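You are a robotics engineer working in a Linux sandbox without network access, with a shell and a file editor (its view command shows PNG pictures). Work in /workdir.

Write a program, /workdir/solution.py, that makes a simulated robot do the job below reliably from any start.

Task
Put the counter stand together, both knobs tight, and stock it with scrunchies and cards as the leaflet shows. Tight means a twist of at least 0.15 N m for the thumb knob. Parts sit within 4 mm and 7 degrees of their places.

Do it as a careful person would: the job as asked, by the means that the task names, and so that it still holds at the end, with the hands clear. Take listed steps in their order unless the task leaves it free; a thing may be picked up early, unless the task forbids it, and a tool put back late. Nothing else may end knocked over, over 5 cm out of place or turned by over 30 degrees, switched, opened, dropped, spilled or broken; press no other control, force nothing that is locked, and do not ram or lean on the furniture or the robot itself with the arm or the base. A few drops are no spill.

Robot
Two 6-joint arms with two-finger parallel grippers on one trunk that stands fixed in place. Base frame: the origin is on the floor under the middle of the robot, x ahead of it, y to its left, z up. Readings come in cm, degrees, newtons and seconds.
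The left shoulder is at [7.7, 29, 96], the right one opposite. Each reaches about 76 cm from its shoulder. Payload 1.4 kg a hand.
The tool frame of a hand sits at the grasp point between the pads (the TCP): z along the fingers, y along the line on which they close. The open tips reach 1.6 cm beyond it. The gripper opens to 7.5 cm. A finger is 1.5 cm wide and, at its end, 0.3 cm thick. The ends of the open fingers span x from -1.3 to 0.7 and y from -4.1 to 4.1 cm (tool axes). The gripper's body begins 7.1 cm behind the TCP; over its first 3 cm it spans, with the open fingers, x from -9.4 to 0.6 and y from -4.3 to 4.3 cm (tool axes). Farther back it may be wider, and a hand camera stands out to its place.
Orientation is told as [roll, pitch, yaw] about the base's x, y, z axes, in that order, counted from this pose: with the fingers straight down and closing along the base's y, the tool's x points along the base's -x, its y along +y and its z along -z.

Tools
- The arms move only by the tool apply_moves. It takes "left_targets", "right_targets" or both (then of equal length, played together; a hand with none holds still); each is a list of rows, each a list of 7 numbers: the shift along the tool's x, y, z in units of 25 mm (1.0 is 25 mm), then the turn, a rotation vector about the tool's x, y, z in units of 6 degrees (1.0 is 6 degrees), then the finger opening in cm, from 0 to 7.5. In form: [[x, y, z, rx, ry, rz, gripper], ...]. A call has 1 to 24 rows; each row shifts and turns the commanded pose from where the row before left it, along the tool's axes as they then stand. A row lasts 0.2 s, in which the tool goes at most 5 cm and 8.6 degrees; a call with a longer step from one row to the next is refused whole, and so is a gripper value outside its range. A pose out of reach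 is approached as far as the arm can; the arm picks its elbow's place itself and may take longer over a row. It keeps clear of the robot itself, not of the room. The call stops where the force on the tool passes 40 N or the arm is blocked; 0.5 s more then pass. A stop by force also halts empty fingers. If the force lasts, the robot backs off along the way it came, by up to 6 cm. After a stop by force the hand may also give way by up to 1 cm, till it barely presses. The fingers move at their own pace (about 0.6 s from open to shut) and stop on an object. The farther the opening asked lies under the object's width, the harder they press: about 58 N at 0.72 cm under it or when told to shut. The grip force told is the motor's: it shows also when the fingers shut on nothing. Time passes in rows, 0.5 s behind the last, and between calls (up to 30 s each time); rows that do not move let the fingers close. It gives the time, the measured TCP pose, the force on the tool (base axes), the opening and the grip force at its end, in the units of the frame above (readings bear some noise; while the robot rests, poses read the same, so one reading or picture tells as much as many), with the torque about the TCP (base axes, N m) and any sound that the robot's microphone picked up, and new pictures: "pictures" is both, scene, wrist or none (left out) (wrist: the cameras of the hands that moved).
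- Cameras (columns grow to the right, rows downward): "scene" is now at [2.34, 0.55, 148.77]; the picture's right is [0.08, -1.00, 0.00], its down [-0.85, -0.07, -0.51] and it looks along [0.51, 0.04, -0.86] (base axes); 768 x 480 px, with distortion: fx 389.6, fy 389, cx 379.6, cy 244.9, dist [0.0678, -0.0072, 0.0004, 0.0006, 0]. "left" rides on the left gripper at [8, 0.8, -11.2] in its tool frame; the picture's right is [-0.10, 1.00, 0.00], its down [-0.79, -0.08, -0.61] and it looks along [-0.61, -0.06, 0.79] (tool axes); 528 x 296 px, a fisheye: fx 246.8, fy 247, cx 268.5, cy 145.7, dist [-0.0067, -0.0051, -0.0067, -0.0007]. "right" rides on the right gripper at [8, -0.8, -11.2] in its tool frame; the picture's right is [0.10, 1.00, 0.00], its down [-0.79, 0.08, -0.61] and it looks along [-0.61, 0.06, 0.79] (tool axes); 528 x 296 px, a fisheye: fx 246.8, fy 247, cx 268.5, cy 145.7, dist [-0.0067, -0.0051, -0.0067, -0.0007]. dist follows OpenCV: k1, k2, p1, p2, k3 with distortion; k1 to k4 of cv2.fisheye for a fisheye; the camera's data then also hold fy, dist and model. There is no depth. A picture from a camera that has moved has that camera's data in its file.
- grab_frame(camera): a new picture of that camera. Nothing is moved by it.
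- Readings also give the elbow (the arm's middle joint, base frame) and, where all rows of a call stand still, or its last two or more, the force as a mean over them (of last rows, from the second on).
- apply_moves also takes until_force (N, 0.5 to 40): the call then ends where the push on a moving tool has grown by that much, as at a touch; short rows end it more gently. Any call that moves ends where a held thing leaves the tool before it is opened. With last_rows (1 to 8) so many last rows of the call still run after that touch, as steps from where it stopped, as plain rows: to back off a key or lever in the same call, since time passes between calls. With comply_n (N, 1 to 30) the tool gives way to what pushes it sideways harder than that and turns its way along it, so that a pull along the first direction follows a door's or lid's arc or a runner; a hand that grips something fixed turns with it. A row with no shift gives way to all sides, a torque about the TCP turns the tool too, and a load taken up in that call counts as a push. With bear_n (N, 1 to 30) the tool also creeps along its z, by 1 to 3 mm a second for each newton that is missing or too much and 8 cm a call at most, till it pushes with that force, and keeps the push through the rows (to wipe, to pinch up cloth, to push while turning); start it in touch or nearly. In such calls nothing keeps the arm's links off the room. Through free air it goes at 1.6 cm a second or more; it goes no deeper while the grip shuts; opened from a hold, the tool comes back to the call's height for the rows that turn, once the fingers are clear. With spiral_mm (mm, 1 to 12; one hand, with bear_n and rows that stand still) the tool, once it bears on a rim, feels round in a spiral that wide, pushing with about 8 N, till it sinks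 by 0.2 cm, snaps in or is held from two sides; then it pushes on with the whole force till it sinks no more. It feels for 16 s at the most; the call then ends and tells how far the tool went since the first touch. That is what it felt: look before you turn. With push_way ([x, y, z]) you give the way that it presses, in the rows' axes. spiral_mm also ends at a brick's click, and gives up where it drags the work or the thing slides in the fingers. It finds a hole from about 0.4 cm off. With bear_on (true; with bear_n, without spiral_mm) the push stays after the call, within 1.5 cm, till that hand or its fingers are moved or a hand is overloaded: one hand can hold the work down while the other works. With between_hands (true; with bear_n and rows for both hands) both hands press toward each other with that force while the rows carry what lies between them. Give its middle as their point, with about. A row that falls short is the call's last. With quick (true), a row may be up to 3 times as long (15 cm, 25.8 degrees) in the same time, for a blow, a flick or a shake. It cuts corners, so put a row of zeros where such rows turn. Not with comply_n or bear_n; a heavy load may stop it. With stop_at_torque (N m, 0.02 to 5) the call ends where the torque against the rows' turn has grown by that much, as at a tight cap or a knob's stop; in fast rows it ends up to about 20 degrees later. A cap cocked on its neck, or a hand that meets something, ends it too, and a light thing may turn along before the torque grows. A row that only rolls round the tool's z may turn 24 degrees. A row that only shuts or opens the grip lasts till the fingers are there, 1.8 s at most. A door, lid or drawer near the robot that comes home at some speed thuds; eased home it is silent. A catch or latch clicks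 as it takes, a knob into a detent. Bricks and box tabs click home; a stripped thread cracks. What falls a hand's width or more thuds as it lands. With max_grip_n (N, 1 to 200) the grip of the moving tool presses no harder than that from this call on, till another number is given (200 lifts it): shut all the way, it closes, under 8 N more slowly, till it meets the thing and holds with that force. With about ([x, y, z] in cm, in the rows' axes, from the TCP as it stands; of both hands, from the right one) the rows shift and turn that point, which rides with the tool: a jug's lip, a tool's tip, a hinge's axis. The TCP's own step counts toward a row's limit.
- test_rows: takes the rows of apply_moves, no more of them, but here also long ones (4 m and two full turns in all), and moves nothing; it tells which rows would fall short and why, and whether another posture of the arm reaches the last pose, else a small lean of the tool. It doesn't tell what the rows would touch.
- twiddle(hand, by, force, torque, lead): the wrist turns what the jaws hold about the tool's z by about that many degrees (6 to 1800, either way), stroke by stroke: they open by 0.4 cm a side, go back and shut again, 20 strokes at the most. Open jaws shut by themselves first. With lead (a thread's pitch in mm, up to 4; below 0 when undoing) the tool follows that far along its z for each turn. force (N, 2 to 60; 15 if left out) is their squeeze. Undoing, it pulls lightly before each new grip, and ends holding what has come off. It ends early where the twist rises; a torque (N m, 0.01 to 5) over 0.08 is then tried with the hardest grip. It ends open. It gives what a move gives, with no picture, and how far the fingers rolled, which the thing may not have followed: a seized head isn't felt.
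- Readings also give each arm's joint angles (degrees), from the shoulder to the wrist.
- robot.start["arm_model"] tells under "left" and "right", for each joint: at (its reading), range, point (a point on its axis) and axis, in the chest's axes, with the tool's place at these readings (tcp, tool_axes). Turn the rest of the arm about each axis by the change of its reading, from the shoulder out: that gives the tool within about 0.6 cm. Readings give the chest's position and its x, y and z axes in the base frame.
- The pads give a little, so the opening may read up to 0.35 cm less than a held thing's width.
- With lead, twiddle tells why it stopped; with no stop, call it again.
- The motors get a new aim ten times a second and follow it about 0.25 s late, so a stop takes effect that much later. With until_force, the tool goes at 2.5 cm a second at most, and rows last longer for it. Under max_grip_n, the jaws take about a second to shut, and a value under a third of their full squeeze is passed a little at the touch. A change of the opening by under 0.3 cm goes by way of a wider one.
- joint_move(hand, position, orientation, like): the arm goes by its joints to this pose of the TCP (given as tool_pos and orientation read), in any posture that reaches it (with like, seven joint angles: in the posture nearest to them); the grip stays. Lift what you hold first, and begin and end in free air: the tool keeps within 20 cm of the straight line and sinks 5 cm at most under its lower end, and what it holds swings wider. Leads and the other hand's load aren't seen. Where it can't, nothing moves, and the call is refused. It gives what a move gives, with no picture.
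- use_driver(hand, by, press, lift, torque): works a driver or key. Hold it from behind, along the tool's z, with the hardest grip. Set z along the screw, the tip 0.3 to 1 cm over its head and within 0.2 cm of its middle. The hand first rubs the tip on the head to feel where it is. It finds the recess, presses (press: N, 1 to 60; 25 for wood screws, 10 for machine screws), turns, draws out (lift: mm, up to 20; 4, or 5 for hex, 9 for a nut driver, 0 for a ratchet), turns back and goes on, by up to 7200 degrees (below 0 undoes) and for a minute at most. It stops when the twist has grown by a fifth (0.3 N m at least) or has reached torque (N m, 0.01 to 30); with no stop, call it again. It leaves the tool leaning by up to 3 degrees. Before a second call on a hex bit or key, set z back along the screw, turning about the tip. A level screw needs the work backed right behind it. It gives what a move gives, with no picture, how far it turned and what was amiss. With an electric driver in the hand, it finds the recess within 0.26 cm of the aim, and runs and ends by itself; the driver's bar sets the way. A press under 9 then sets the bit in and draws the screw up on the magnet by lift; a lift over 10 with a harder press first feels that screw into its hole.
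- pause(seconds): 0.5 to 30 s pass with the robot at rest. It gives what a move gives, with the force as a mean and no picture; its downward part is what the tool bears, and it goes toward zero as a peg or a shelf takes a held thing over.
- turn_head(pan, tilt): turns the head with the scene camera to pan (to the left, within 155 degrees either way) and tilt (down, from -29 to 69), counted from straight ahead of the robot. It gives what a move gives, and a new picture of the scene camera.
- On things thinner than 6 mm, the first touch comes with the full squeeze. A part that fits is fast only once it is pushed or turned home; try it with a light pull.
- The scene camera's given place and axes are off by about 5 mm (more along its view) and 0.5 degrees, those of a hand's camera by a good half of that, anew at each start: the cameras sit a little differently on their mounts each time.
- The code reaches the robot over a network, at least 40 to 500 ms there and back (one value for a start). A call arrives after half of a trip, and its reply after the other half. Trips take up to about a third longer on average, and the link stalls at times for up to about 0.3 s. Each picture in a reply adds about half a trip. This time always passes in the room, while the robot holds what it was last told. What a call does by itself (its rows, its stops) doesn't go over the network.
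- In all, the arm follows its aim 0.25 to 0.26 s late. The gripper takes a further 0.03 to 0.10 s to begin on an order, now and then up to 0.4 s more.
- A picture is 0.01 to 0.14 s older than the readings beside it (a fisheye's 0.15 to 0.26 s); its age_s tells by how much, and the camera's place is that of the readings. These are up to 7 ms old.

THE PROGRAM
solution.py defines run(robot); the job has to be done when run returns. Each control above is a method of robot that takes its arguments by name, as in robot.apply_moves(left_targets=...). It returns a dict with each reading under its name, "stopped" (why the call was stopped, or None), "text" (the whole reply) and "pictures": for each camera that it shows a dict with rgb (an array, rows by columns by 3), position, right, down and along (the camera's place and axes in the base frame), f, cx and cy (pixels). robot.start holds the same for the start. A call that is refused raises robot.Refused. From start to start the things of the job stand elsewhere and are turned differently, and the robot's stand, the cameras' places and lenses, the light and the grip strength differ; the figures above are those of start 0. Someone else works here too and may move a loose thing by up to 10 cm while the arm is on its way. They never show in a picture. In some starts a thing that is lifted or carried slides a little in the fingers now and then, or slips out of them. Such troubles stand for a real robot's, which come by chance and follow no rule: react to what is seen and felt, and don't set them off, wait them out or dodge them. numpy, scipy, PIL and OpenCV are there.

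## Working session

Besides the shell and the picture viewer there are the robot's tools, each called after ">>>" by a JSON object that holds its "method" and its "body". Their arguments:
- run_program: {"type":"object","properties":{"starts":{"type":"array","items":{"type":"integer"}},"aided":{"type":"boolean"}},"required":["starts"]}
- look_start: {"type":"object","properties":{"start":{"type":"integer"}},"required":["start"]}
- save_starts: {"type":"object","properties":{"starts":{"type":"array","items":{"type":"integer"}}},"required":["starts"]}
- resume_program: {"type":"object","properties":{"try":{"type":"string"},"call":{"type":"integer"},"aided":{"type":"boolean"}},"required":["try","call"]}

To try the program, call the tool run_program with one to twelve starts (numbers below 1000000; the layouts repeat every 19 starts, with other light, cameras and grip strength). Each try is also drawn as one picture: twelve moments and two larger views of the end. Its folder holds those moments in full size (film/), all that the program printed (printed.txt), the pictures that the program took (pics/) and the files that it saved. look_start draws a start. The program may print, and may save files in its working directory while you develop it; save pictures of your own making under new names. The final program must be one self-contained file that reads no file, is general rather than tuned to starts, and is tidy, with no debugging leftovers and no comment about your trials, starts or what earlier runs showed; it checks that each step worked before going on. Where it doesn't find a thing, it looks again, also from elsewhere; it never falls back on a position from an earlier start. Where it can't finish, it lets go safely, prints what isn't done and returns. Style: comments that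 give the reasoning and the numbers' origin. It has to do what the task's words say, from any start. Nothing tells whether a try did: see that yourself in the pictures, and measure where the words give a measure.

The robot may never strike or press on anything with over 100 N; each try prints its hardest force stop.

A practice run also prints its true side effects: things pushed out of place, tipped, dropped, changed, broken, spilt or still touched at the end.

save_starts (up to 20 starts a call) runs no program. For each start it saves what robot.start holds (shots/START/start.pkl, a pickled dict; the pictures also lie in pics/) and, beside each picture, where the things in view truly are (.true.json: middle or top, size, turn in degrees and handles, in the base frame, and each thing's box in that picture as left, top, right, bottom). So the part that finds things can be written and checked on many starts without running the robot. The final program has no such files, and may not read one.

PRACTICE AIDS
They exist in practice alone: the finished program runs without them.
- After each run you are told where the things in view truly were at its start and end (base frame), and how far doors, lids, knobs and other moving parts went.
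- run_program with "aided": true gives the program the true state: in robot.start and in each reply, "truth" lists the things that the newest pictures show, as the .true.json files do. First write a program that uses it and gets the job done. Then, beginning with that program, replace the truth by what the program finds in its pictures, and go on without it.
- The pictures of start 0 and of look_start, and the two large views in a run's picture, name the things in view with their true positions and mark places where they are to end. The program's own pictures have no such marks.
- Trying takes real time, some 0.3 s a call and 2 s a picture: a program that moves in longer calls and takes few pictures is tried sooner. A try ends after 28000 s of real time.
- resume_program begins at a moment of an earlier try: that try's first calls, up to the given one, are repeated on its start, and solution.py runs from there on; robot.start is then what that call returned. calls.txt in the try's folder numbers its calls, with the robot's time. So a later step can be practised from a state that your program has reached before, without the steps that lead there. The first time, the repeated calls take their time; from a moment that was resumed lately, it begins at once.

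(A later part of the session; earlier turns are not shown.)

```bash
cd /workdir/dev; cat p50_arm.py
```

```text
# ---------------------------------------------------------------- the arms
# The chain of robot.start["arm_model"], brought to a posture with the upper arm upright
# and the rest level: each joint's place on the link before it, and its axis.
LINKS = (((0, 0, 0), 2), ((2, 0, 0), 1), ((0, 0, 26.4), 1), ((24.5, 0, 6), 1), ((7.4, 0, 0), 2), ((0, 0, 0), 0))
FLANGE = shift(16.63, 0, -4.4) @ turn(EY, 90)
LIMITS = np.array([[-120, -60, -66, -88, -88, -118], [120, 118, 76, 88, 88, 118]]) * DEG
MASSES = ((1, 1.3, (0, 0, 13)), (2, 1.0, (12, 0, 5)), (3, 0.45, (6, 0, 4)), (5, 1.1, (6, 0, -0.3)))  # link, kg, where
FRICTION = np.array([0.25, 0.72, 0.52, 0.42, 0.42, 0.37]) * DEG  # how far each joint trails its command
BACKLASH = np.array([0.16, 0.05, 0.01, 0.04, 0.05, 0.03]) * DEG  # and how far the link trails the reading
DROOP = np.array([0, -0.15, -0.15, 0, 0, 0]) * DEG  # makes up for the weight that the motors leave uncarried
STIFFNESS = np.array([80, 80, 80, 10, 10, 10])  # N m per radian
WIDE = 7.5

# One finger with its pad in the plane y = 0, fitted to its outline in the hand cameras.
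WAIST = [(0.4, 0, -0.37), (0.4, 0.66, -0.37), (-2.07, 0, -0.37), (-2.07, 0.4, -0.37)]
FINGER = [WAIST + [(0.4, 0, 1.55), (0.4, 0.3, 1.55), (-0.7, 0, 1.55), (-0.7, 0.1, 1.55)],
          WAIST + [(0.4, 0.3, -4.07), (0.4, 2.35, -4.07), (-4.55, 0.1, -4.07), (-4.55, 1.5, -4.07)]]
KNUCKLE = [(x, y, z) for x, z in ((0.6, -3.8), (-4.6, -3.8), (0.6, -7.2), (-9.4, -7.2), (-9.4, -5.8)) for y in (0, 2.9)]
FINGERS = {side: sum((solid("black", np.multiply(part, (1, side, 1))) for part in FINGER),
                     solid(None, np.multiply(KNUCKLE, (1, side, 1)))) for side in (-1, 1)}
PALM = (box(None, (-9.4, 0.8), (-4.6, 4.6), (-10, -5.9)) + box(None, (-7.6, -1.2), (-3.2, 3.2), (-20, -10))
        + box(None, (-1, 9.8), (-2, 2), (-13.3, -10.2)))
LIMBS = {1: box(None, (-4.5, 4.5), (-5, 5), (-11, 31)), 2: box(None, (-4, 28), (-4.5, 4.5), (0, 10)),
         3: box(None, (-3.5, 11), (-4.5, 4.5), (-3.5, 9))}
DECK = box(None, (-8, 17.2), (-44, 44), (79.5, 84.6)) + box(None, (-6, 6), (-7, 7), (84, 155))

# The same as balls (x, y, z, radius), to keep the moving arm clear of things.
FINGER_BALLS = np.array([(-0.15, 0.15, 1.15, 0.42), (-0.15, 0.3, 0.2, 0.55), (-1.1, 0.25, 0.1, 0.5),
                         (-0.4, 0.65, -1.4, 0.8), (-2.1, 0.55, -1.5, 0.7), (-0.7, 1.2, -3.4, 1.2),
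                         (-3.1, 1.0, -3.5, 1.1)] + [(x, 1.4, -6, 1.4) for x in (-0.7, -3.2, -5.7, -8.1)])
PALM_BALLS = np.array([(x, y, -8.3, 1.5) for x in (-0.7, -4.4, -8.1) for y in (-3, 0, 3)]
                      + [(-4.4, 0, -11.5, 3.2), (-4.4, 0, -16.6, 3.6), (8.3, -0.6, -11.7, 1.6),
                         (8.3, 0.6, -11.7, 1.6), (5, 0, -11.9, 1.3), (2, 0, -12, 1.3)])
LIMB_BALLS = {2: np.array([(0, 0, 0, 5.5), (8, 0, 6, 4), (16, 0, 6, 4), (24.5, 0, 6, 4.5)]),
              3: np.array([(7.4, 0, 5.5, 3.8), (3.5, 0, 3, 3.5)])}


class Trouble(Exception):
    """A step did not go as planned; whoever catches this looks again and starts it over."""


def tool_axes(yaw, tilt=0.0, roll=0.0):
    """Fingers down, then swung `tilt` away from the camera's side, which faces heading `yaw`."""
    return turn(EZ, yaw) @ turn(EY, 180 - tilt) @ turn(EZ, roll)


def between(start, end, count):
    """Poses along a straight line, without the first."""
    twist = twist_to(start, end)
    return np.array([moved(start, twist * (i + 1) / count) for i in range(count)])


class Linkage:
    """An arm's kinematics and their errors: each joint has an offset and sags under its load."""

    def __init__(self, belief, sign):
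        self.belief, self.base = belief, shift(6, 30 * sign, 96)
        self.lean = self.base @ turn(EY, -0.9) @ inv(self.base)
        self.offsets = Numbers(belief, np.array([0, 0.4, 0, 0.5, 0, 0]) * DEG,
                               np.array([0.75, 0.5, 0.9, 3.2, 1.7, 1.8]) * DEG)
        self.sag = Numbers(belief, np.array([0, 0.04, 0, 0.4, 0.75, 0]) * DEG,
                           np.array([0.01, 0.02, 0.12, 0.2, 0.2, 0.01]) * DEG)
        self.read, self.slack = np.zeros(6), np.zeros(6)

    def frames(self, joints):
        """Poses of the six links and the tool, for one posture or an array of them."""
        out, at = [], self.base
        for (offset, axis), value in zip(LINKS, np.moveaxis(joints, -1, 0)):
            step = np.tile(pose(offset), np.shape(value) + (1, 1))
            a, b = (axis + 1) % 3, (axis + 2) % 3
            step[..., a, a] = step[..., b, b] = np.cos(value)
            step[..., b, a], step[..., a, b] = np.sin(value), -np.sin(value)
            at = at @ step
            out.append(at)
        return out + [at @ FLANGE]

    def solve(self, tools):
        """Joint angles for tool poses, elbow up; NaN where out of reach."""
        wrist = inv(self.base) @ tools @ inv(FLANGE)
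        x, y, z = np.moveaxis(wrist[..., :3, 3], -1, 0)
        swing = np.arctan2(y, x)
        cos, sin = np.cos(swing)[..., None], np.sin(swing)[..., None]
        outward, sideways = cos * wrist[..., 0, :] + sin * wrist[..., 1, :], cos * wrist[..., 1, :] - sin * wrist[..., 0, :]
        pitch = np.arctan2(-wrist[..., 2, 0], outward[..., 0])
        out, up = np.hypot(x, y) - 2 - 7.4 * np.cos(pitch), z + 7.4 * np.sin(pitch)
        upper, fore, span = 26.4, np.hypot(24.5, 6), np.hypot(out, up)
        span = np.where((span > 8) & (span < upper + fore - 0.35), span, np.nan)
        shoulder = np.arctan2(out, up) - np.arccos((upper ** 2 + span ** 2 - fore ** 2) / (2 * upper * span))
        slope = np.arctan2(upper * np.cos(shoulder) - up, out - upper * np.sin(shoulder)) + np.arctan2(6, 24.5)
        return np.stack([swing, shoulder, slope - shoulder, pitch - slope, np.arcsin(np.clip(sideways[..., 0], -1, 1)),
                         np.arctan2(-sideways[..., 2], sideways[..., 1])], -1)

    def loads(self, joints):
        """Gravity's torque on each joint, N m."""
        frames = self.frames(joints)
        out = np.zeros(np.shape(joints))
        for link, mass, where in MASSES:
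            place = frames[link] @ np.r_[where, 1]
            for j in range(1, link + 1):
                lever, axis = place - frames[j][..., 3], frames[j][..., LINKS[j][1]]
                out[..., j] += 0.098 * mass * (lever[..., 0] * axis[..., 1] - lever[..., 1] * axis[..., 0])
        return out

    def error(self, joints):
        return self.offsets.values + self.sag.values * self.loads(joints)

    @property
    def at(self):
        return self.lean @ self.frames(self.read + self.error(self.read) + self.slack)[-1]

    def motion(self, joints):
        """The tool's twist for a unit turn of each joint."""
        frames = self.frames(joints)
        return np.transpose([twist_map(inv(frame) @ frames[-1])[:, 3 + axis] for frame, (_, axis) in zip(frames, LINKS)])

    def rates(self):
        motion = self.motion(self.read + self.error(self.read))
        out = np.zeros((6, len(self.belief.doubt)))
        out[:, self.offsets.slot], out[:, self.sag.slot] = motion, motion * self.loads(self.read)
        return out


class Arm:
    """Moves one hand. Poses are where the fingers truly are; joints are as the motors read them."""

    def __init__(self, rig, side):
        self.rig, self.side, self.sign = rig, side, 1 if side == "left" else -1
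        self.linkage = Linkage(rig.belief, self.sign)
        self.mount = Node(rig.belief, self.linkage, np.eye(4), spread(0.4, 0.4))
        self.tool = Node(rig.belief, self.mount, np.eye(4), self.PLAY)
        self.load, self.hold, self.way_out = None, None, None
        self.dead_ends = []  # poses to which no way was found
        self.note(rig.robot.start)
        self.aim, self.opening = self.reading, WIDE
        self.goal, self.lead, self.trim = self.linkage.read, np.zeros(6), np.zeros(6)
        self.stale = np.inf
        self.bracket = inv(self.reading) @ View(rig.robot.start["pictures"][side]).at
        self.camera = Node(rig.belief, self.tool, self.bracket, spread(0.28, 0.28))

    PLAY = spread(0.07, 0.16)  # what the calibration leaves unexplained from posture to posture

    def note(self, reply):
        """Takes in the readings of a reply."""
        if self.side + "_tool_pos" in reply:
            self.width = reply[self.side + "_gripper_width"]
            self.force = np.array(reply[self.side + "_contact_force"])
            self.torque = np.array(reply[self.side + "_ft_torque"])
            axes = Rotation.from_euler("xyz", reply[self.side + "_orientation"], degrees=True).as_matrix()
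            joints = np.delete(reply[self.side + "_joint angles"], 2) - np.array([0, 0, 90, 0, 90, 0])
            self.read(pose(reply[self.side + "_tool_pos"], axes) @ tool_axes(0),
                      joints * [-self.sign, 1, 1, 1, self.sign, -self.sign] * DEG, 1.0)

    def read(self, reading, joints, trust):
        """Joint angles and the tool's pose are both told rounded; together they are finer."""
        scale = np.repeat([0.1, 1.0], 3)
        rates = scale[:, None] * self.linkage.motion(joints)
        miss = scale * twist_to(self.linkage.frames(joints)[-1], reading)
        joints = joints + np.linalg.solve(rates.T @ rates + trust * np.eye(6), rates.T @ miss)
        keep = np.exp(-abs(joints - self.linkage.read).sum() / (30 * DEG))
        self.reading, self.linkage.read = reading, joints
        self.tool.local = moved(np.eye(4), keep * twist_to(np.eye(4), self.tool.local))
        self.tool.loosen((1 - keep ** 2) * self.PLAY, keep)

    @property
    def at(self):
        return self.tool.at

    def joints_for(self, tools):
        joints = self.linkage.solve(inv(self.linkage.lean) @ tools @ inv(self.mount.local @ self.tool.local))
        return joints - self.linkage.error(joints)

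    def leeway(self, joints):
        """Degrees to the nearest joint limit; negative if out of reach. Straightening the elbow gains little."""
        room = np.minimum((joints - LIMITS[0]) * (1, 1, 0.2, 1, 1, 1) - (0, 0, 0.6 * DEG, 0, 0, 0), LIMITS[1] - joints)
        return np.nan_to_num(room.min(-1) / DEG, nan=-99)

    def fingers(self):
        return sum((FINGERS[side].placed(shift(y=side * self.width / 2)) for side in (-1, 1)), PALM)

    def body(self):
        frames = self.linkage.frames(self.linkage.read)
        return sum((limb.bulk(frames[link]) for link, limb in LIMBS.items()), self.fingers().bulk(self.at))

    def balls(self, joints, opening, load=None):
        """Middles, for each of some postures, and radii of the balls of hand and forearm and a load's points."""
        frames = self.linkage.lean @ self.linkage.frames(joints + self.linkage.error(joints))
        hand = [PALM_BALLS] + [(FINGER_BALLS + (0, opening / 2, 0, 0)) * (1, side, 1, 1) for side in (-1, 1)]
        if load is not None:
            hand.append(np.c_[load, np.zeros(len(load))])
        groups = [(frames[-1] @ self.mount.local, np.concatenate(hand))]
        groups += [(frames[link], balls) for link, balls in LIMB_BALLS.items()]
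        return (np.concatenate([balls[:, :3] @ at[:, :3, :3].transpose(0, 2, 1) + at[:, None, :3, 3]
                                for at, balls in groups], 1), np.concatenate([balls[:, 3] for _, balls in groups]))

    def clearance(self, joints, obstacles, opening, load=None):
        """The least gap to obstacles, the table and the arm's own base, for each of some postures."""
        points, radii = self.balls(joints, opening, load)
        points = points.reshape(-1, 3)
        gaps = np.minimum(obstacles.near(points, 8).gap(points), points[:, 2] - TABLE)
        gaps = np.minimum(gaps, np.maximum(norm(points[:, :2] - self.linkage.base[:2, 3]) - 8, points[:, 2] - 102))
        return (gaps.reshape(len(joints), -1) - radii).min(1)

    def apart(self, joints, others=None):
        """The least gap to the other arm, for each of some postures of this one or of both."""
        other = self.rig.other(self)
        mine, radii = self.balls(joints, WIDE, self.carried())
        its, its_radii = other.balls(other.linkage.read[None] if others is None else others, WIDE, other.carried())
        return (norm(mine[:, :, None] - its[:, None]) - radii[:, None] - its_radii).min((1, 2))

    def rows(self, aims):
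        """Rows for apply_moves that lead through commanded poses."""
        rows = []
        for aim in aims:
            twist = twist_to(self.aim, aim)
            count = int(max(norm(twist[:3]) / 4.8, norm(twist[3:]) / (8.3 * DEG))) + 1
            for step in between(self.aim, aim, count):
                twist, self.aim = twist_to(self.aim, step), step
                rows.append([*(twist[:3] / 2.5).round(5).tolist(), *(twist[3:] / (6 * DEG)).round(5).tolist(),
                             float(self.opening)])
        self.stale += len(rows)
        return rows

    def lose_aim(self):
        """The robot has moved its command itself; the reading is the best guess of it."""
        self.aim, self.stale = self.reading, np.inf
        self.goal, self.lead = self.linkage.read, np.zeros(6)

    def steps(self, commands):
        """Rows for commanded joint angles."""
        joints = self.linkage.read
        for command in commands:
            step = np.clip(joints, command - FRICTION, command + FRICTION) - joints
            joints, self.linkage.slack = joints + step, np.clip(self.linkage.slack - step, -BACKLASH, BACKLASH)
        return self.rows(self.linkage.frames(np.clip(commands, *LIMITS))[-1])

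    def leading(self, postures):
        """Commands for postures, each joint led by the friction that holds it back."""
        commands = []
        for joints in postures:
            self.lead = np.clip(self.lead + 4 * (joints - self.goal), -FRICTION, FRICTION)
            self.goal = joints
            commands.append(joints + self.lead + self.trim)
        return commands + commands[-1:]  # a still row lets the arm catch up

    def play(self, commands, **options):
        return self.rig.move({self: self.steps(commands)}, **options)

    def follow(self, postures, **options):
        return self.play(self.leading(postures), **options)

    def reach(self, tools):
        joints = self.joints_for(tools)
        if self.leeway(joints).min() < -1:
            raise Trouble(f"the {self.side} arm does not reach")
        return joints

    def line(self, target, step=1.0, **options):
        """Moves the tool straight to a pose, `step` cm a row."""
        twist = twist_to(self.at, target)
        count = int(max(norm(twist[:3]), norm(twist[3:]) / (4 * DEG)) / step) + 1
        return self.follow(self.reach(between(self.at, target, count)), **options)

    def home_in(self, target, back=EZ, within=0.1, about=np.zeros(3), tries=3):
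        """Brings a point of the tool exactly to its place, coming from the side `back`.

        The joints stick and then jump by some millimetres, so nudging does not converge.
        The same short run-up, repeated with the last miss taken off, does.
        """
        goal = self.reach(target)
        run_up = self.reach(pose(back) @ target) - goal
        way = np.where(run_up < 0, 1, -1)
        goal = goal + way * BACKLASH
        run_up = -way * (2 * FRICTION + np.maximum(abs(run_up), 0.35 * DEG))
        for _ in range(tries):
            self.goal, self.lead = goal, way * FRICTION
            self.play([goal + self.lead + self.trim + part * run_up for part in (1, 1, 0.55, 0.28, 0.1, 0, 0)])
            miss = put(target, about) - put(self.at, about)
            if norm(np.cross(miss, unit(back))).max() < within and norm(miss).max() < within + 0.15:
                return
            self.trim = np.clip(self.trim + 0.75 * (goal - self.linkage.read), -3.5 * FRICTION, 3.5 * FRICTION)

    def peck(self, target, about, depth, offsets=(0, 0.06, -0.06)):
        """Takes points of the tool straight down through their places. Tells whether they sank in.

        Only the three middle joints move in that, so a stroke strays in their plane alone.
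        It is rehearsed to just above the place, and then made at a few offsets in that plane.
        """
        self.take_aim()
        self.home_in(shift(z=0.8) @ target, within=0.05, about=about, tries=5)
        still, out, shifted = self.goal, np.array([np.cos(self.goal[0]), np.sin(self.goal[0]), 0]), target

        def stroke(offset, end):
            heights = np.r_[1.2, 1.2, np.arange(1.0, end - 0.01, -0.2)]
            postures = self.reach(np.array([pose(offset * out + height * EZ) @ shifted for height in heights]))
            self.follow(np.where([0, 1, 1, 1, 0, 0], postures, still))
            return np.reshape(put(self.at, about) - put(target, about), (-1, 3))

        for _ in range(3):
            miss = stroke(0, 0.2).mean(0) - 0.2 * EZ
            dbg('  rehearsed', miss, miss @ out, np.cross(out, miss)[2])
            shifted = pose(-0.7 * (miss @ out * out + miss[2] * EZ)) @ shifted
            if abs(miss @ out) < 0.05:
                break
        for offset in offsets:
            ends = stroke(offset, -depth)
            dbg('  pecked', offset, ends.ravel())
            if ends[:, 2].max() < -0.45 * depth:
                return True
        return False

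    def press(self, tools, forces, about=np.zeros(3), led=False):
        """Goes through poses, a row each, pushing at a point of the tool with forces in N.

        The joints are springs, so a push is a command beyond the pose. Each joint is wound
        up by its own share; a plain step downward would swing the soft wrist aside.
        """
        postures = self.reach(np.array(tools))
        wind = []
        for joints, tool, force in zip(postures, tools, np.broadcast_to(forces, (len(tools), 3))):
            torques = force @ (twist_map(pose(about, tool[:3, :3].T)) @ self.linkage.motion(joints))[:3] / 100
            wind.append(torques / STIFFNESS)
        if led:
            return self.play(np.add(self.leading(postures)[:-1], wind))
        self.goal, self.lead = postures[-1], np.zeros(6)
        return self.play(postures + DROOP + wind)

    def touch_down(self, tool):
        """Sinks from a pose onto what lies just under it, with a push of 2.5 N, and eases off there."""
        self.press([tool] * 7, np.outer((0.5, 1, 1.5, 2, 2.5, 2.5, 2.5), -EZ), led=True)
        dbg('touched', (self.at - tool)[:3, 3], self.force)
        self.press([self.at] * 2, -0.5 * EZ)

    def twist(self):
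        """N m against a clockwise turn: the mean of what is told and of how far the last joint is wound up."""
        return (self.torque[2] + STIFFNESS[5] * (self.linkage.solve(self.aim) - self.linkage.read)[5]) / 2

    def grip(self, opening, **options):
        self.opening = opening
        return self.rig.move({self: self.rows([self.aim])}, **options)

    def take_aim(self):
        """Rows are steps from a command that is never told; a joint move sets it outright.

        The command also creeps by some tenths of a millimetre in a hundred rows.
        """
        if self.stale > 100:
            angles = Rotation.from_matrix((self.reading @ inv(tool_axes(0)))[:3, :3]).as_euler("xyz", degrees=True)
            aim, goal = self.reading, self.linkage.read
            try:
                reply = self.rig.call("joint_move", hand=self.side, position=aim[:3, 3].tolist(), orientation=angles.tolist())
            except self.rig.robot.Refused:
                return
            self.aim, self.goal, self.lead, self.stale = aim, goal, np.zeros(6), np.inf if reply["stopped"] else 0

    def back_out(self):
        """After a step that broke off: both hands let go of fixed things, and this one leaves the way it came in."""
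        for arm in self.rig.arms:
            if not arm.load and arm.opening == 0:
                arm.grip(min(arm.width + 1.2, WIDE))
        way, self.way_out = self.way_out, None
        for part in () if way is None else (1, 0.6, 0.3):
            if self.leeway(self.joints_for(pose(part * way) @ self.at)) > 0:
                return self.line(pose(part * way) @ self.at, 0.5)

    def carried(self):
        return put(self.load.local, self.load.skin) if self.load else None

    def route(self, goal, obstacles):
        """Corner postures of a free way: straight if possible, else arched, else by chance."""
        start, load, opening = self.linkage.read, self.carried(), max(self.width, self.opening)
        ends = self.clearance(np.array([start, goal]), obstacles, opening, load) - 0.15
        tools = self.linkage.frames(np.array([start, goal]))[-1]

        def free(a, b, margin):
            joints = np.linspace(a, b, int(abs(b - a) @ (50, 50, 40, 25, 20, 12) / 2) + 2)
            # Near either end, as much room as there is at that end will do.
            need = np.min([ends[i] + abs(joints - end).sum(1) * 4 for i, end in enumerate((start, goal))], 0)
            return (self.clearance(joints, obstacles, opening, load) >= np.minimum(need, margin)).all()

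        if free(start, goal, 1.8):
            return [goal]
        random = np.random.default_rng(1)
        trees = [[start]], [[goal]]
        for attempt in range(800):
            end, margin = attempt % 2, 1.8 - 0.4 * (attempt // 200)
            if attempt % 200 < 80:
                jog = random.normal(size=3) * (attempt % 200 // 8) * (0.6, 0.6, 0) + (0, 0, 3 + attempt % 8 * 2.5)
                corner, way = self.linkage.solve(pose(jog) @ tools[end]), trees[end][0]
            else:
                way = trees[end][random.integers(len(trees[end]))]
                corner = way[-1] + random.normal(size=6) * 20 * DEG
            corner = np.clip(corner, LIMITS[0] + 3 * DEG, LIMITS[1] - 3 * DEG)
            if np.isnan(corner).any() or not free(way[-1], corner, margin):
                continue
            trees[end].append(way + [corner])
            for other in sorted(trees[1 - end], key=lambda other: len(other) + abs(other[-1] - corner).sum())[:3]:
                if free(corner, other[-1], margin):
                    corners = way + [corner] + other[::-1]
                    return (corners[::-1] if end else corners)[1:]
        return []

    def travel(self, target, opening=None, right_of_way=True):
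        """Goes to a pose round whatever is in the way."""
        self.opening = self.opening if opening is None else opening
        goal, self.way_out = self.reach(target), None
        if right_of_way and self.apart(np.linspace(self.linkage.read, goal, 9)[1:]).min() < 4:
            self.rig.park(self.rig.other(self))
        self.take_aim()
        self.trim = 0.4 * self.trim + 0.6 * DROOP
        postures, corners = [self.linkage.read], self.route(goal, self.rig.obstacles(self))
        if not corners:
            self.dead_ends.append(target)
            raise Trouble(f"no free way for the {self.side} arm")
        for corner in corners:
            fine = np.linspace(postures[-1], corner, 13)
            tools = self.linkage.frames(fine)[-1]
            steps = np.array([twist_to(a, b) for a, b in zip(tools, tools[1:])])
            rows = int(12 * max(norm(steps[:, :3]).max() / 4, norm(steps[:, 3:]).max() / (7.6 * DEG))) + 1
            postures += list(np.linspace(postures[-1], corner, rows + 1)[1:])
        # A half-length last row keeps the arm from overshooting.
        reply = self.follow(postures[1:-1] + [0.25 * postures[-2] + 0.75 * goal, goal])
        if reply["stopped"] or norm(self.at[:3, 3] - target[:3, 3]) > 2.5:
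            raise Trouble(f"the {self.side} arm stopped on its way: {reply['stopped']}")
```

```bash
cd /workdir/dev; cat p60_rig.py
```

```text
# ---------------------------------------------------------------- looking round

class Rig:
    """The robot, the things, and what is known of them."""

    def __init__(self, robot):
        self.robot, self.belief, self.arms = robot, Filter(), []
        self.left, self.right = self.arms = [Arm(self, side) for side in ("left", "right")]
        self.head = Node(self.belief, None, np.eye(4), spread(0, 0))
        kit = [("plinth", "wood"), ("rack", "wood"), ("header", "pink")] + [("card", colour) for colour in HOOKS]
        kit += [("rail", "white")] + [("upright", "white")] * 2
        kit += [("scrunchie", colour) for stack in STACKS.values() for colour in stack]
        kit += [("knob", "pink")] * 2 + [("post", "wood")] * 2
        self.things = [Thing(self.belief, *entry) for entry in kit]
        self.plinth, self.rack = self.things[:2]
        self.table, self.room = None, DECK

    def call(self, name, **arguments):
        reply = getattr(self.robot, name)(**arguments)
        for arm in self.arms:
            arm.note(reply)
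        return reply

    def move(self, rows, **options):
        """Plays rows for one arm or both. Returns the last reply."""
        count = max(map(len, rows.values()))
        rows = {arm: some + [[0] * 6 + some[-1][6:]] * (count - len(some)) for arm, some in rows.items()}
        for first in range(0, count, 24):
            reply = self.call("apply_moves", **{arm.side + "_targets": rows[arm][first:first + 24] for arm in rows},
                              **options)
            if reply["stopped"] or "out of reach" in reply["text"]:
                for arm in rows:
                    arm.lose_aim()
                break
        for arm in rows:
            if arm.load and (arm.width < 0.5 * arm.hold.width - 0.2 or "left the tool" in reply["text"]):
                raise self.lose(arm.load, "slipped out")
        return reply

    def picture(self, camera):
        return View(self.call("grab_frame", camera=camera)["pictures"][camera])

    def all(self, kind, state=None):
        return [thing for thing in self.things if thing.kind == kind and state in (None, thing.state)]

    def lose(self, thing, why):
        """Marks a thing as lost. Returns the trouble to raise."""
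        thing.fallen, thing.state = thing.fallen or thing.state != "loose" or thing.kind == "post", "lost"
        thing.attach(None, thing.at, spread(0, 0))
        for arm in self.arms:
            arm.load = None if arm.load is thing else arm.load
        return Trouble(f"the {thing} {why}")

    def other(self, arm):
        return self.right if arm is self.left else self.left

    def nearest(self, thing):
        return min(self.arms, key=lambda arm: norm(thing.centre - arm.linkage.base[:3, 3]))

    def solids(self, but=()):
        """Everything in the room except the arms."""
        return sum((thing.shape.bulk(thing.at) for thing in self.things if thing.state != "lost" and thing not in but),
                   self.room)

    def obstacles(self, arm, but=()):
        return self.solids([arm.load, *but]) + self.other(arm).body()

    def cover(self, thing):
        return self.solids([thing]) + self.left.body() + self.right.body()

    def view(self, arm=None):
        """A new picture from a hand's camera, or from the head's."""
        view = self.picture(arm.side if arm else "scene")
        if arm:  # the camera's told place is a newer reading of the tool
            arm.read(view.at @ inv(arm.bracket), arm.linkage.read, 0.01)
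        view.camera = arm.camera if arm else self.head
        view.at = view.camera.at
        return view

    def observe(self, view, thing):
        """Fits a thing where it should be or, failing that, where a push or a slip would put it."""
        jolt = thing.jolt(0.4, 2) if thing.state == "home" else thing.jolt(0.8, 6)
        # What has slid down in the fingers still matches with its sides; only its ends tell.
        slid = [shift(z=-cm) @ thing.at for cm in np.arange(0.45, 3, 0.45) if thing.state == "held"]
        return self.belief.observe(view, thing, thing.shape, self.cover(thing), thing.rough, jolt, slid)

    def register(self, view, but=()):
        """Pins the camera down on the large things in the picture."""
        for thing in self.things:
            if thing.kind in ("plinth", "rack", "rail", "upright") and thing.state in ("loose", "home") and thing not in but:
                self.observe(view, thing)

    def turn_head(self, pan, tilt):
        view = View(self.call("turn_head", pan=pan, tilt=tilt)["pictures"]["scene"])
        self.head.attach(None, view.at, spread((0.5, 0.5, 0.7), 0.5))
        view.camera = self.head
        return view

    def park(self, arm):
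        """Out to the side, where the arm hides nothing on the table."""
        target = shift(27, 46 * arm.sign, 102) @ tool_axes(-20 * arm.sign, 24)
        if norm(arm.at[:3, 3] - target[:3, 3]) > 3:
            arm.travel(target, right_of_way=False)

    def locate(self, view, thing):
        """Searches a whole picture for a lost thing."""
        cover = self.cover(thing)
        if thing.kind in ("card", "header") and self.rack.state != "lost":
            for slot in CARD_SLOTS if thing.kind == "card" else [HEADER_SLOT]:
                top = [(0, y, 2 * thing.middle[2] - down) for y in (-1.6, -1, 1, 1.6) for down in (0.5, 1.5, 2.5)]
                hue = np.median(sample(view.chroma, view.project(put(self.rack.at @ slot, top))[None])[0], 0)
                if thing.kind == "header" or thing.colour == min(HOOKS, key=lambda colour: off_colour(hue, colour)):
                    thing.attach(self.rack, slot, spread((0.1, 0.1, 0.03), (0.3, 2, 0.5)))
                    if self.observe(view, thing).match > (0.5 if thing.fallen else 0.2):
                        thing.state = "loose"
                        return
        thing.attach(None, thing.at, spread(0, 0))
        if thing.kind in ("card", "header") and not thing.fallen:
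            return
        fit = Plan(view, cover, self.table).find(thing)
        for base in (self.plinth, self.rack) if thing.fallen else ():  # it may have landed on them
            x, y, top = base.shape.corners().max(0) + (3, 3, 0)
            fit = fit or Plan(view, cover, box(None, (-x, x), (-y, y), (-9, 9)).placed(base.at), TABLE + top).find(thing)
        if fit:
            thing.attach(None, fit.at, thing.sliding(fit.at, 1.0, 2))
            if self.observe(view, thing).good:
                thing.state = "loose"

    def survey(self, view):
        """Checks in a picture from the head that each loose thing is still there; seeks the others."""
        if self.table is None:
            self.table, wall = find_table(view)
            self.room = DECK + wall + find_leaflet(view, self.table)
        for thing in self.things:
            if thing.state == "loose":
                fit = self.observe(view, thing)
                if fit.due > 5 and not fit.good:
                    thing.state = "lost"
        for thing in self.things:
            if thing.state == "lost":
                self.locate(view, thing)

    def study(self, thing):
        """Looks from three sides how a thing lies. One view does not tell whether it leans on something."""
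        arm, views = self.nearest(thing), [self.view()]
        thing.loosen(thing.sliding(thing.at, 1, 3, 1, 0.1 if thing.kind == "knob" else 8))
        there = self.observe(views[0], thing).good
        while len(views) < 3 and self.watch(arm, [thing.centre], views[-1]):
            views.append(self.view(arm))
            self.register(views[-1], [thing])
            there |= self.observe(views[-1], thing).good
        if not there:
            thing.fallen = True
            raise self.lose(thing, "does not lie as expected")
        if thing.kind == "knob" and len(views) == 3:  # nearly a ball in outline, so all its ways to lie are tried
            cover, centre = self.solids([thing]), thing.centre
            guesses = [pose(centre) @ turn(EZ, yaw) @ pose(axes=lying[:3, :3]) @ pose(-thing.middle)
                       for lying in thing.rests for yaw in (range(0, 360, 20) if lying[0, 2] > 0.1 else [0])]
            scores = [np.mean([Fit(view, thing.shape, at, thing.sliding(at, 0.2, 4, 0.2), cover).match for view in views[-2:]])
                      + 0.05 * at[2, 2] for at in guesses]
            at = guesses[np.argmax(scores)]
            dbg('scores', (np.array(scores) * 100).round().astype(int))
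            thing.attach(None, at, thing.sliding(at, 0.3, 5, 0.2))
        dbg('fallen', thing, thing.centre, thing.at[:3, 2], tr(thing.kind))

    def calibrate(self, arm):
        """Looks at the fingers and the plinth from postures that differ in every joint."""
        for yaw, tilt, roll, aside, opening in ((0, 15, 0, 8, 7.5), (-20, 40, -45, 6, 4), (-80, 10, 0, 2, 7.5),
                                                (-50, 35, 40, 6, 7.5)):
            for nearer in range(0, 30, 4):
                target = (pose(self.plinth.centre + (-8 - nearer, aside * arm.sign, 0))
                          @ tool_axes(yaw * arm.sign, tilt, roll * arm.sign) @ shift(9, 0, -18))
                joints = arm.joints_for(target[None])
                if arm.leeway(joints)[0] > 5 and arm.clearance(joints, self.obstacles(arm), WIDE)[0] > 3:
                    arm.travel(target, opening)
                    view = self.view(arm)
                    self.belief.observe(view, arm.tool, arm.fingers(), Shape())
                    # At first the camera may be 40 px off; only all things together cannot be mistaken.
                    everything = sum((thing.shape.placed(inv(self.plinth.at) @ thing.at)
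                                      for thing in self.things if thing.state == "loose"), Shape())
                    self.belief.observe(view, self.plinth, everything, arm.body(), 0.15)
                    self.register(view)
                    break

    def watch(self, arm, points, camera):
        """Has a hand look at some points, from near by and across another camera's view. Returns it, if it can."""
        middle = np.mean(points, 0)
        sight = unit((-0.4, 0, 0.92))  # in tool axes: just past the fingertips
        tools = np.array([pose(middle) @ tool_axes(yaw, tilt) @ pose(-arm.camera.local[:3, 3] - away * sight)
                          for yaw in range(-120, 121, 15) for tilt in (0, 15, 30, 42, 54)
                          for away in (20, 24, 29, 35, 43)] + [arm.at])
        joints = arm.joints_for(tools)
        eyes = (tools @ arm.camera.local)[:, :3, 3]
        across = norm(np.cross(unit(eyes - middle), unit(camera.at[:3, 3] - middle)))
        cost = norm(eyes - middle) / (across + 0.3)
        cost[-1] *= 0.75  # staying put is preferred
        obstacles = self.obstacles(arm)
        for i in np.argsort(cost):
            rays = unit(put(inv(tools[i] @ arm.camera.local), points))
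            if arm.leeway(joints[i]) < 3 or rays[:, 2].min() < 0.75 or abs(rays[:, 1] + 0.25).max() > 0.22:
                continue
            if (arm.clearance(joints[i:i + 1], obstacles, WIDE)[0] > 2.5
                    and arm.apart(joints[i:i + 1])[0] > 7
                    and obstacles.entry(eyes[i], np.array(points)).min() > 0.93):
                if i < len(tools) - 1:
                    arm.travel(tools[i], WIDE, right_of_way=False)
                return [arm]
        return []
```

```bash
cd /workdir/dev; cat p70_hands.py; cat p30_parts.py
```

```text
# ---------------------------------------------------------------- taking and putting

class Grip:
    """A way to hold a thing: the tool's pose in the thing's axes, and how much it is disliked."""

    def __init__(self, at, width, opening, cost=0.0, force=200, relay=False):
        self.at, self.width, self.opening, self.cost, self.force = at, width, opening, cost, force
        self.relay = relay  # good only for moving the thing about the table


def pads(point, yaw, tilt, depth, roll=0.0):
    """The tool with the pads' middle line through a point, the tips `depth` cm beyond it."""
    return pose(point) @ tool_axes(yaw, tilt, roll) @ shift(0.15 + 0.25 * min(depth, 1.5), 0, depth - 1.55)


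GRIPS = {
    "post": [Grip(pads((0, 0, 7.3), 0, tilt, 1.3), 1.6, 4.0, abs(tilt - 10) / 60) for tilt in range(-30, 76, 15)]
    + [Grip(pads((0, 0, 7.3), 0, tilt, 0.5), 1.6, 3.6, 1.5) for tilt in (60, 70, 80, 90)],
    "upright": [Grip(pads((0, 0, height), 0, tilt, 0.5), 1.55, 3.6, abs(tilt - 80) / 20 + abs(height - 10) / 3)
                for tilt in (52, 60, 67, 75, 82, 90, 100, 110) for height in (7, 8.5, 10, 11.5, 13)],
    "scrunchie": [Grip(pads((0, 0, 0.7), 0, tilt, 0.25), 5.3, WIDE, abs(tilt - 20) / 40, 15)
                  for tilt in (-15, 0, 10, 20, 28, 35, 40)],
    "knob": [Grip(pads((0, 0, 1.4), 0, tilt, 1.0 - tilt / 60), 2.5, 4.4, abs(tilt - 14) / 3, 30, relay=tilt > 25)
             for tilt in (0, 14, 25, 35, 45)],
    "rail": [Grip(pads((0, y, 1.3), yaw, tilt, 0.85), 2.4, 4.2, abs(y) / 4 + abs(tilt) / 40)
             for y in (-5.2, 0, 5.2) for yaw in (-90, 90) for tilt in (-15, 0, 15, 30)]
    + [Grip(pads((0, 0, 2.4), yaw, tilt, 0.45), 1.2, 2.8, 12, relay=True) for yaw in (-90, 90) for tilt in (0, 25)],  # by its ridge
    "header": [Grip(pads((0, y, 5.0), 90, tilt, 1.0), 0.2, 2.2, abs(y) / 3) for y in (0, -3) for tilt in (25, 32, 40, 48)],
    "card": [Grip(pads((0, 0, 7.3), 0, tilt, 0.8), 4.4, 6.0, abs(tilt - 35) / 10, 20) for tilt in (20, 28, 35, 45, 55)]
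    + [Grip(pads((0, 0, height), 0, tilt, -0.2, roll), 4.4, 6.0, 12, 20, relay=roll > 0 or height < 7)  # as it lies
       for height in (1.2, 3.2, 5.3, 7.3) for tilt in range(48, 133, 14) for roll in (0, 180)],
}
for choices in GRIPS.values():  # between close neighbours the fingers open less
    choices += [Grip(grip.at, grip.width, grip.width + 0.8, grip.cost + 4, grip.force, grip.relay) for grip in choices]
SPINS = {"post": 24, "upright": 4, "scrunchie": 24, "knob": 24}


class Hands(Rig):
    def spins(self, thing):
        """The turns about its own axis that leave a thing as it was."""
        count = SPINS.get(thing.kind, 1)
        return np.array([turn(EZ, 360 * i / count) for i in range(count)])

    def costs(self, arm, thing, at, grips, back=3 * EZ):
        """How awkward each grip (rows) is at each spin (columns) of a thing's pose; inf if impossible."""
        tools = np.array([at @ self.spins(thing) @ grip.at for grip in grips])
        joints = arm.joints_for(np.array([tools, pose(back) @ tools]))
        leeway = arm.leeway(joints).min(0)
        gap, brushing = np.zeros(leeway.shape), np.zeros(leeway.shape, bool)
        low = sum((self.all(kind, "loose") for kind in ("upright", "scrunchie", "knob", "rail", "plinth", "rack")), [])
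        obstacles, firm = (self.solids([thing, *but]).near(at[None, :3, 3], 45) for but in ((), low))
        for opening in {grip.opening for grip in grips}:
            able = (leeway > 2) & np.array([[grip.opening == opening] for grip in grips])
            if able.any():
                gap[able] = np.minimum(arm.clearance(joints[0][able], obstacles, opening),
                                       arm.clearance(joints[1][able], obstacles, opening) - 0.3)
                able &= (gap > -0.4) & (gap < 0.1)
            if able.any():  # if need be, a finger may brush a low, loose thing
                brushing[able] = arm.clearance(joints[0][able], firm, opening) > 0.1
        awkward = 6 / np.maximum(leeway, 1) + 0.25 / np.maximum(gap, 0.01) + 0.3 * abs(joints[0, ..., 4:]).sum(-1)
        for tool in arm.dead_ends:
            awkward += 40 * (abs(pose(back) @ tools - tool) < (0.1, 0.1, 0.1, 1)).all((-1, -2))
        return np.where((gap > 0.1) | brushing, awkward + [[grip.cost / 2] for grip in grips], np.inf)

    def ways(self, thing, at, back=3 * EZ):
        """The least cost of holding a thing at a pose, for each arm (rows) and grip (columns)."""
        return np.array([self.costs(arm, thing, at, GRIPS[thing.kind], back).min(1) for arm in self.arms])

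    def ways_home(self, thing, at, back=3 * EZ):
        return np.where([grip.relay for grip in GRIPS[thing.kind]], np.inf, self.ways(thing, at, back))

    def best_spin(self, arm, at, back=3 * EZ):
        """The cost and the spin at which an arm best brings its load, as it holds it, to a pose."""
        grip = Grip(inv(arm.load.local), arm.hold.width, min(arm.hold.width + 1.2, WIDE))
        costs = self.costs(arm, arm.load, at, [grip], back)[0]
        return costs.min(), self.spins(arm.load)[costs.argmin()]

    def look(self, arms, *things):
        """Pictures from some hands (None is the head). Tells whether the last thing is there; None if it is hidden."""
        fits = []
        for arm in arms:
            view = self.view(arm)
            self.register(view, things)
            fits.append([self.observe(view, thing) for thing in things][-1])
        return any(fit.good for fit in fits) if max(fit.due for fit in fits) > 5 else None

    def close_in(self, arm, thing, at, opening, back=EZ, right_of_way=True):
        """Brings the open fingers round a thing, to the pose `at` in its axes."""
        arm.travel(pose(4 * back) @ thing.at @ at, opening, right_of_way)
        arm.way_out = 4 * back
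        for _ in range(3):
            before = thing.centre
            there = self.look([arm], thing)
            if not there and thing.state == "loose":  # a card seen edge on is there if its rack is
                there = self.look([arm, None], thing.parent or thing)
                if there is False:
                    raise self.lose(thing.parent or thing, "is not where it was")
            if norm((pose(2 * back) @ thing.at @ at - arm.at)[:3, 3]) < 0.4 and norm(thing.centre - before) < 0.3:
                break
            arm.line(pose(3 * back) @ thing.at @ at)
            arm.home_in(pose(2 * back) @ thing.at @ at, back, within=0.15)
        arm.line(thing.at @ at, 0.6)

    def pick(self, thing, onward):
        """Picks a thing up, in the way that is best together with the costs of its onward way."""
        costs = self.ways(thing, thing.at, 4 * EZ) + onward
        arm, grip = np.unravel_index(costs.argmin(), costs.shape)
        arm, grip = self.arms[arm], GRIPS[thing.kind][grip]
        spin = self.spins(thing)[self.costs(arm, thing, thing.at, [grip], 4 * EZ).argmin()]
        self.close_in(arm, thing, spin @ grip.at, grip.opening)
        if thing.kind == "card" and not thing.parent:  # it lies so low that the fingertips have to be on the table
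            arm.touch_down(shift(z=-0.3) @ thing.at @ grip.at)
        # The pads centre and square the thing; what is off in their own plane stays off.
        off = twist_to(thing.at @ spin @ grip.at, arm.at) * (1, 0, 1, 0, 1, 0)
        arm.grip(0, max_grip_n=grip.force)
        if abs(arm.width - grip.width) > 0.4 + 3 * thing.rough:
            arm.grip(grip.opening)
            arm.line(shift(z=4) @ arm.at)
            raise self.lose(thing, "was missed by the fingers")
        thing.local, thing.state, thing.fallen = inv(moved(grip.at, off)), "held", False
        arm.load, arm.hold = thing, grip
        thing.attach(arm.tool, thing.local, thing.jolt(0.1, 1.5) + spread(0.03, 0.5))
        arm.line(shift(z=3) @ arm.at)
        return arm

    def release(self, arm, base=None, back=3 * EZ):
        """Lets go of the load, on a part of the stand or on the table, and draws the hand back."""
        thing, arm.load = arm.load, None
        thing.state = "home" if base else "loose"
        thing.attach(base, inv(base.at) @ thing.at if base else thing.at, spread(0.15, 1.5))
        arm.grip(min(arm.width + 1.2, WIDE))
        arm.line(pose(back) @ arm.at)

    def spots(self, thing, keep_out=Shape()):
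        """Poses on the table where a thing has room all round, those nearest to the arms first."""
        grid = np.array(list(itertools.product(range(24, 70, 2), range(-70, 71, 2), [TABLE + 0.5])))
        reach = np.sort([norm((grid - arm.linkage.base[:3, 3])[:, :2]) for arm in self.arms], 0)
        corners = put(self.plinth.at, self.plinth.shape.corners())
        behind_the_stand = solid(None, np.r_[corners, corners + 60 * EX])
        obstacles, found = self.solids([thing]) + keep_out + behind_the_stand, []
        lying = shift(*-put(thing.rests[0], thing.middle)[:2]) @ thing.rests[0]
        for yaw in [0] if thing.round else range(-180, 180, 30):
            points = (grid[:, None] + put(turn(EZ, yaw) @ lying, thing.skin) * (1, 1, 0)).reshape(-1, 3)
            room = np.minimum(obstacles.gap(points), 1.5 - self.table.gap(points)).reshape(len(grid), -1).min(1)
            rank = np.where((room > 2.5) & (reach[0] < 62), reach.mean(0) - 5 * np.minimum(room, 5), np.inf)
            for _ in range(50 if thing.round else 8):
                best = rank.argmin()
                if rank[best] < np.inf:
                    found.append((rank[best], shift(*grid[best, :2], TABLE) @ turn(EZ, yaw) @ lying))
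                    rank[norm(grid - grid[best]) < (6 if thing.round else 11)] = np.inf
        return [at for _, at in sorted(found, key=lambda pair: pair[0])]

    def prospects(self, thing, spots, onward, handy=True):
        """For each spot, the cost of taking a thing on from there, if need be by way of handier spots."""
        there = np.reshape([self.ways(thing, at, 4 * EZ) for at in spots], (-1, *onward.shape))
        costs = np.where(handy, (there + onward).min((1, 2)), np.inf)
        for _ in range(2):
            onward = (there + costs[:, None, None] + 10).min(0, initial=np.inf)
            costs = np.minimum(costs, (there + onward).min((1, 2)))
        return costs

    def put_down(self, arm, spots):
        """Sets the load down at the first of some spots that the arm reaches."""
        thing = arm.load
        for at in spots:
            cost, spin = self.best_spin(arm, shift(z=0.3) @ at)
            if cost < np.inf:
                arm.travel(shift(z=3) @ at @ spin @ inv(thing.local))
                thing.loosen(thing.jolt(0.2, 3))
                self.look([arm], thing)
                tool = at @ spin @ inv(thing.local)
                arm.line(tool, 0.5)
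                # Far out the height may be a centimetre off, and a knob tips over if it drops that far.
                arm.touch_down(tool)
                self.release(arm)
                at = shift(*(thing.centre - put(at, thing.middle))[:2]) @ at
                thing.attach(None, at, thing.sliding(at, 0.3, 2))
                if self.observe(self.view(arm), thing).match < (0.7 if thing.round else 0.5):
                    self.study(thing)
                return
        raise Trouble(f"no room to put the {thing} down")

    def set_aside(self, thing, spots, prospects):
        """Moves a thing to that one of some spots which is best together with its prospects."""
        here = self.ways(thing, thing.at, 4 * EZ)
        there = [self.ways(thing, at, 4 * EZ) for at in spots]
        costs = np.array([(here + ways).min() for ways in there]) + prospects
        if not np.isfinite(costs).any():
            raise Trouble(f"no way to move the {thing}")
        self.put_down(self.pick(thing, there[costs.argmin()]), [spots[i] for i in costs.argsort()])

    def rake(self, ring):
        """Draws a scrunchie that is too far to grip nearer, with the shut fingertips in its hole."""
        arm = self.nearest(ring)
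        out, obstacles = unit((ring.centre - arm.linkage.base[:3, 3]) * (1, 1, 0)), self.solids([ring])
        strokes = [put(turn(EZ, aside), -8 * out) for aside in (0, 20, -20, 40, -40)]
        stroke = max(strokes, key=lambda way: min(obstacles.gap(ring.centre + np.outer((0.5, 1), way)).min(), 5))
        for short, tilt, roll in itertools.product((0.2, 0.6, 1, 1.5, 2), (40, 46, 52, 58), (90, -90)):
            tool = pose(ring.centre - short * out - 0.4 * EZ) @ tool_axes(heading(out), tilt, roll) @ shift(0.15, 0, -1.55)
            joints = arm.joints_for(np.array([tool, shift(z=4) @ tool, pose(stroke) @ tool]))
            if arm.leeway(joints).min() > 1 and arm.clearance(joints, obstacles, 0).min() > -0.1:
                self.close_in(arm, ring, inv(ring.at) @ tool, 0.3)
                arm.line(pose(stroke) @ arm.at, 0.5)
                arm.line(shift(z=4) @ arm.at)
                ring.attach(None, pose(0.9 * stroke) @ ring.at, ring.jolt(1.5, 1))
                if not self.look([arm], ring):
                    raise self.lose(ring, "did not come along")
                return
        raise Trouble(f"the {ring} is out of reach")

    def fetch(self, things, goal, back):
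        """Brings one of some things to `back` short of a goal. Returns the arm and the spin there."""
        for arm in self.arms:
            if arm.load and (arm.load not in things or self.best_spin(arm, goal, back)[0] == np.inf):
                self.put_down(arm, self.spots(arm.load))
        for _ in range(6):
            for arm in self.arms:
                if arm.load:
                    spin = self.best_spin(arm, goal, back)[1]
                    arm.travel(pose(back) @ goal @ spin @ inv(arm.load.local))
                    return arm, spin
            onward = self.ways_home(things[0], goal, back)
            costs = [(self.ways(thing, thing.at, 4 * EZ) + onward).min() for thing in things]
            if min(costs) < np.inf:
                self.pick(things[np.argmin(costs)], onward)
                continue
            cost, thing = min(((self.ways(thing, thing.at, 4 * EZ).min(), thing) for thing in things), key=lambda pair: pair[0])
            if cost == np.inf and thing.kind == "scrunchie":
                self.rake(thing)
            else:
                spots = self.spots(thing)
                self.set_aside(thing, spots, self.prospects(thing, spots, onward))
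        raise Trouble(f"no way to bring the {things[0]} to its place")
# ---------------------------------------------------------------- the kit
# Sizes are measured on pictures of the parts. A part's origin is the middle of its
# underside as it stands in the finished stand, x to the back, y to the left, z up.

TABLE = 74.0
PLINTH_TOP, SOCKET_DEPTH = 2.6, 1.8
UPRIGHT_LENGTH, STUD_TIP, POST_LENGTH = 14.8, 17.2, 8.8
STUD = STUD_TIP - UPRIGHT_LENGTH
RAIL_TOP, RIDGE_TOP, SLOT_FLOOR = 1.6, 2.7, 1.7
HOOK_TIP, HOOK_HEIGHT = -6.6, 0.8
CARD_HEIGHT, CARD_HOLE, CARD_PLAY = 8.5, 6.45, 0.3  # the play is the hole's radius less the hook's
SQUARE_SOCKET, ROUND_SOCKET = (2.8, 11.5), (-1.8, 17.6)  # those on the left; the right ones mirror them
RAIL_SEAT = shift(SQUARE_SOCKET[0], 0, PLINTH_TOP - SOCKET_DEPTH + UPRIGHT_LENGTH)

# From the leaflet: which hook takes which card, and the scrunchies on the left (1) and
# the right (-1) post from the bottom up.
HOOKS = {"red": 7.8, "orange": 2.6, "green": -2.6, "blue": -7.8}
STACKS = {1: ("purple", "pink", "white"), -1: ("teal", "yellow", "white")}

# The rack that the cards come in; they lean back 3 degrees in their slots.
CARD_SLOTS = [shift(x, y, 0.6) @ turn(EY, 3) for x in (-7.75, -1.15) for y in (-4.2, 4.2)]
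HEADER_SLOT = shift(7.55, 0, 0.6) @ turn(EY, 3)
FRONT = turn(EY, -90)  # stands a flat drawing up on a part's front, its x upward


def rectangle(xs, ys, z=0.0):
    return [(xs[0], ys[0], z), (xs[1], ys[0], z), (xs[1], ys[1], z), (xs[0], ys[1], z)]


def plinth_shape(colour):
    shape = box(colour, (-5.5, 5.5), (-21, 21), (0, PLINTH_TOP))
    for side in (-1, 1):
        shape += mark("dark", ring(1.15, PLINTH_TOP, 4) + (SQUARE_SOCKET[0], side * SQUARE_SOCKET[1], 0))
        shape += mark("dark", ring(0.81, PLINTH_TOP) + (ROUND_SOCKET[0], side * ROUND_SOCKET[1], 0))
    return shape


def upright_shape(colour):
    return (box(colour, (-0.77, 0.77), (-0.77, 0.77), (0, UPRIGHT_LENGTH))
            + turned("any", (0.28, UPRIGHT_LENGTH), (0.28, STUD_TIP)))


def rail_shape(colour):
    shape = box(colour, (-1.19, 1.19), (-13.08, 13.08), (0, RAIL_TOP))
    x, y, _ = shape.pieces[:, 0].T
    bare = (x > -1) | (abs(y[:, None] - list(HOOKS.values())).min(1) > 1.4)  # edges that no label covers
    shape = Shape(shape.pieces[bare], shape.colours[bare], shape.solids)
    shape += box(colour, (-0.6, 0.6), (-7.3, 7.3), (1, RIDGE_TOP))
    for side in (-1, 1):
        shape += mark("dark", ring(0.35, RAIL_TOP, 12) + (0, side * SQUARE_SOCKET[1], 0))
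    for label, y in HOOKS.items():
        shape += mark(label, rectangle((-1.25, -0.78), (y - 1.39, y + 1.39), RAIL_TOP))
        shape += mark(label, rectangle((0.2, RAIL_TOP), (y - 1.39, y + 1.39), 1.25)).placed(FRONT)
        shape += box(None, (HOOK_TIP, -1.2), (y - 0.2, y + 0.2), (HOOK_HEIGHT - 0.2, HOOK_HEIGHT + 0.2))
    return shape


def knob_shape(colour):
    return turned(colour, (1.23, 0.6), (1.23, 1.75), (1.12, 1.9)) + turned(colour, (0.6, 0), (0.6, 0.7))


def card_shape(colour):
    face = mark("any", ring(0.5, 0.1) + (CARD_HOLE, 0, 0)) + mark("any", rectangle((0.3, 5.5), (-1.95, 1.95), 0.1))
    return box(colour, (-0.1, 0.1), (-2.2, 2.2), (0, CARD_HEIGHT)) + face.placed(FRONT)


def rest(tip_over=0, lift=0.0):
    """A way to lie on the table: tipped over backwards by so many degrees."""
    return shift(z=lift) @ turn(EY, tip_over)


# For each kind: its shape from its colour, and its ways to lie.
KINDS = {
    "plinth": (plinth_shape, [rest()]),
    "rack": (lambda colour: box(colour, (-10.38, 10.38), (-7.95, 7.95), (0, 1.8)), [rest()]),
    "rail": (rail_shape, [rest()]),
    "upright": (upright_shape, [rest(90, 0.8)]),
    "post": (lambda colour: turned(colour, (0.79, 0), (0.79, 8.25), (0.5, 8.7)), [rest(), rest(90, 0.8)]),
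    "scrunchie": (lambda colour: turned(colour, (2.2, 0), (2.7, 0.45), (2.7, 0.95), (2.2, 1.4)), [rest()]),
    "knob": (knob_shape, [rest(), rest(90, 1.2), rest(50, 0.5)]),
    "header": (lambda colour: box(colour, (-0.1, 0.1), (-7, 7), (0, 6)), [rest(90, 0.1)]),
    "card": (card_shape, [rest(90, 0.4)]),  # its two faces are alike; it lies on its hair ties
}
```

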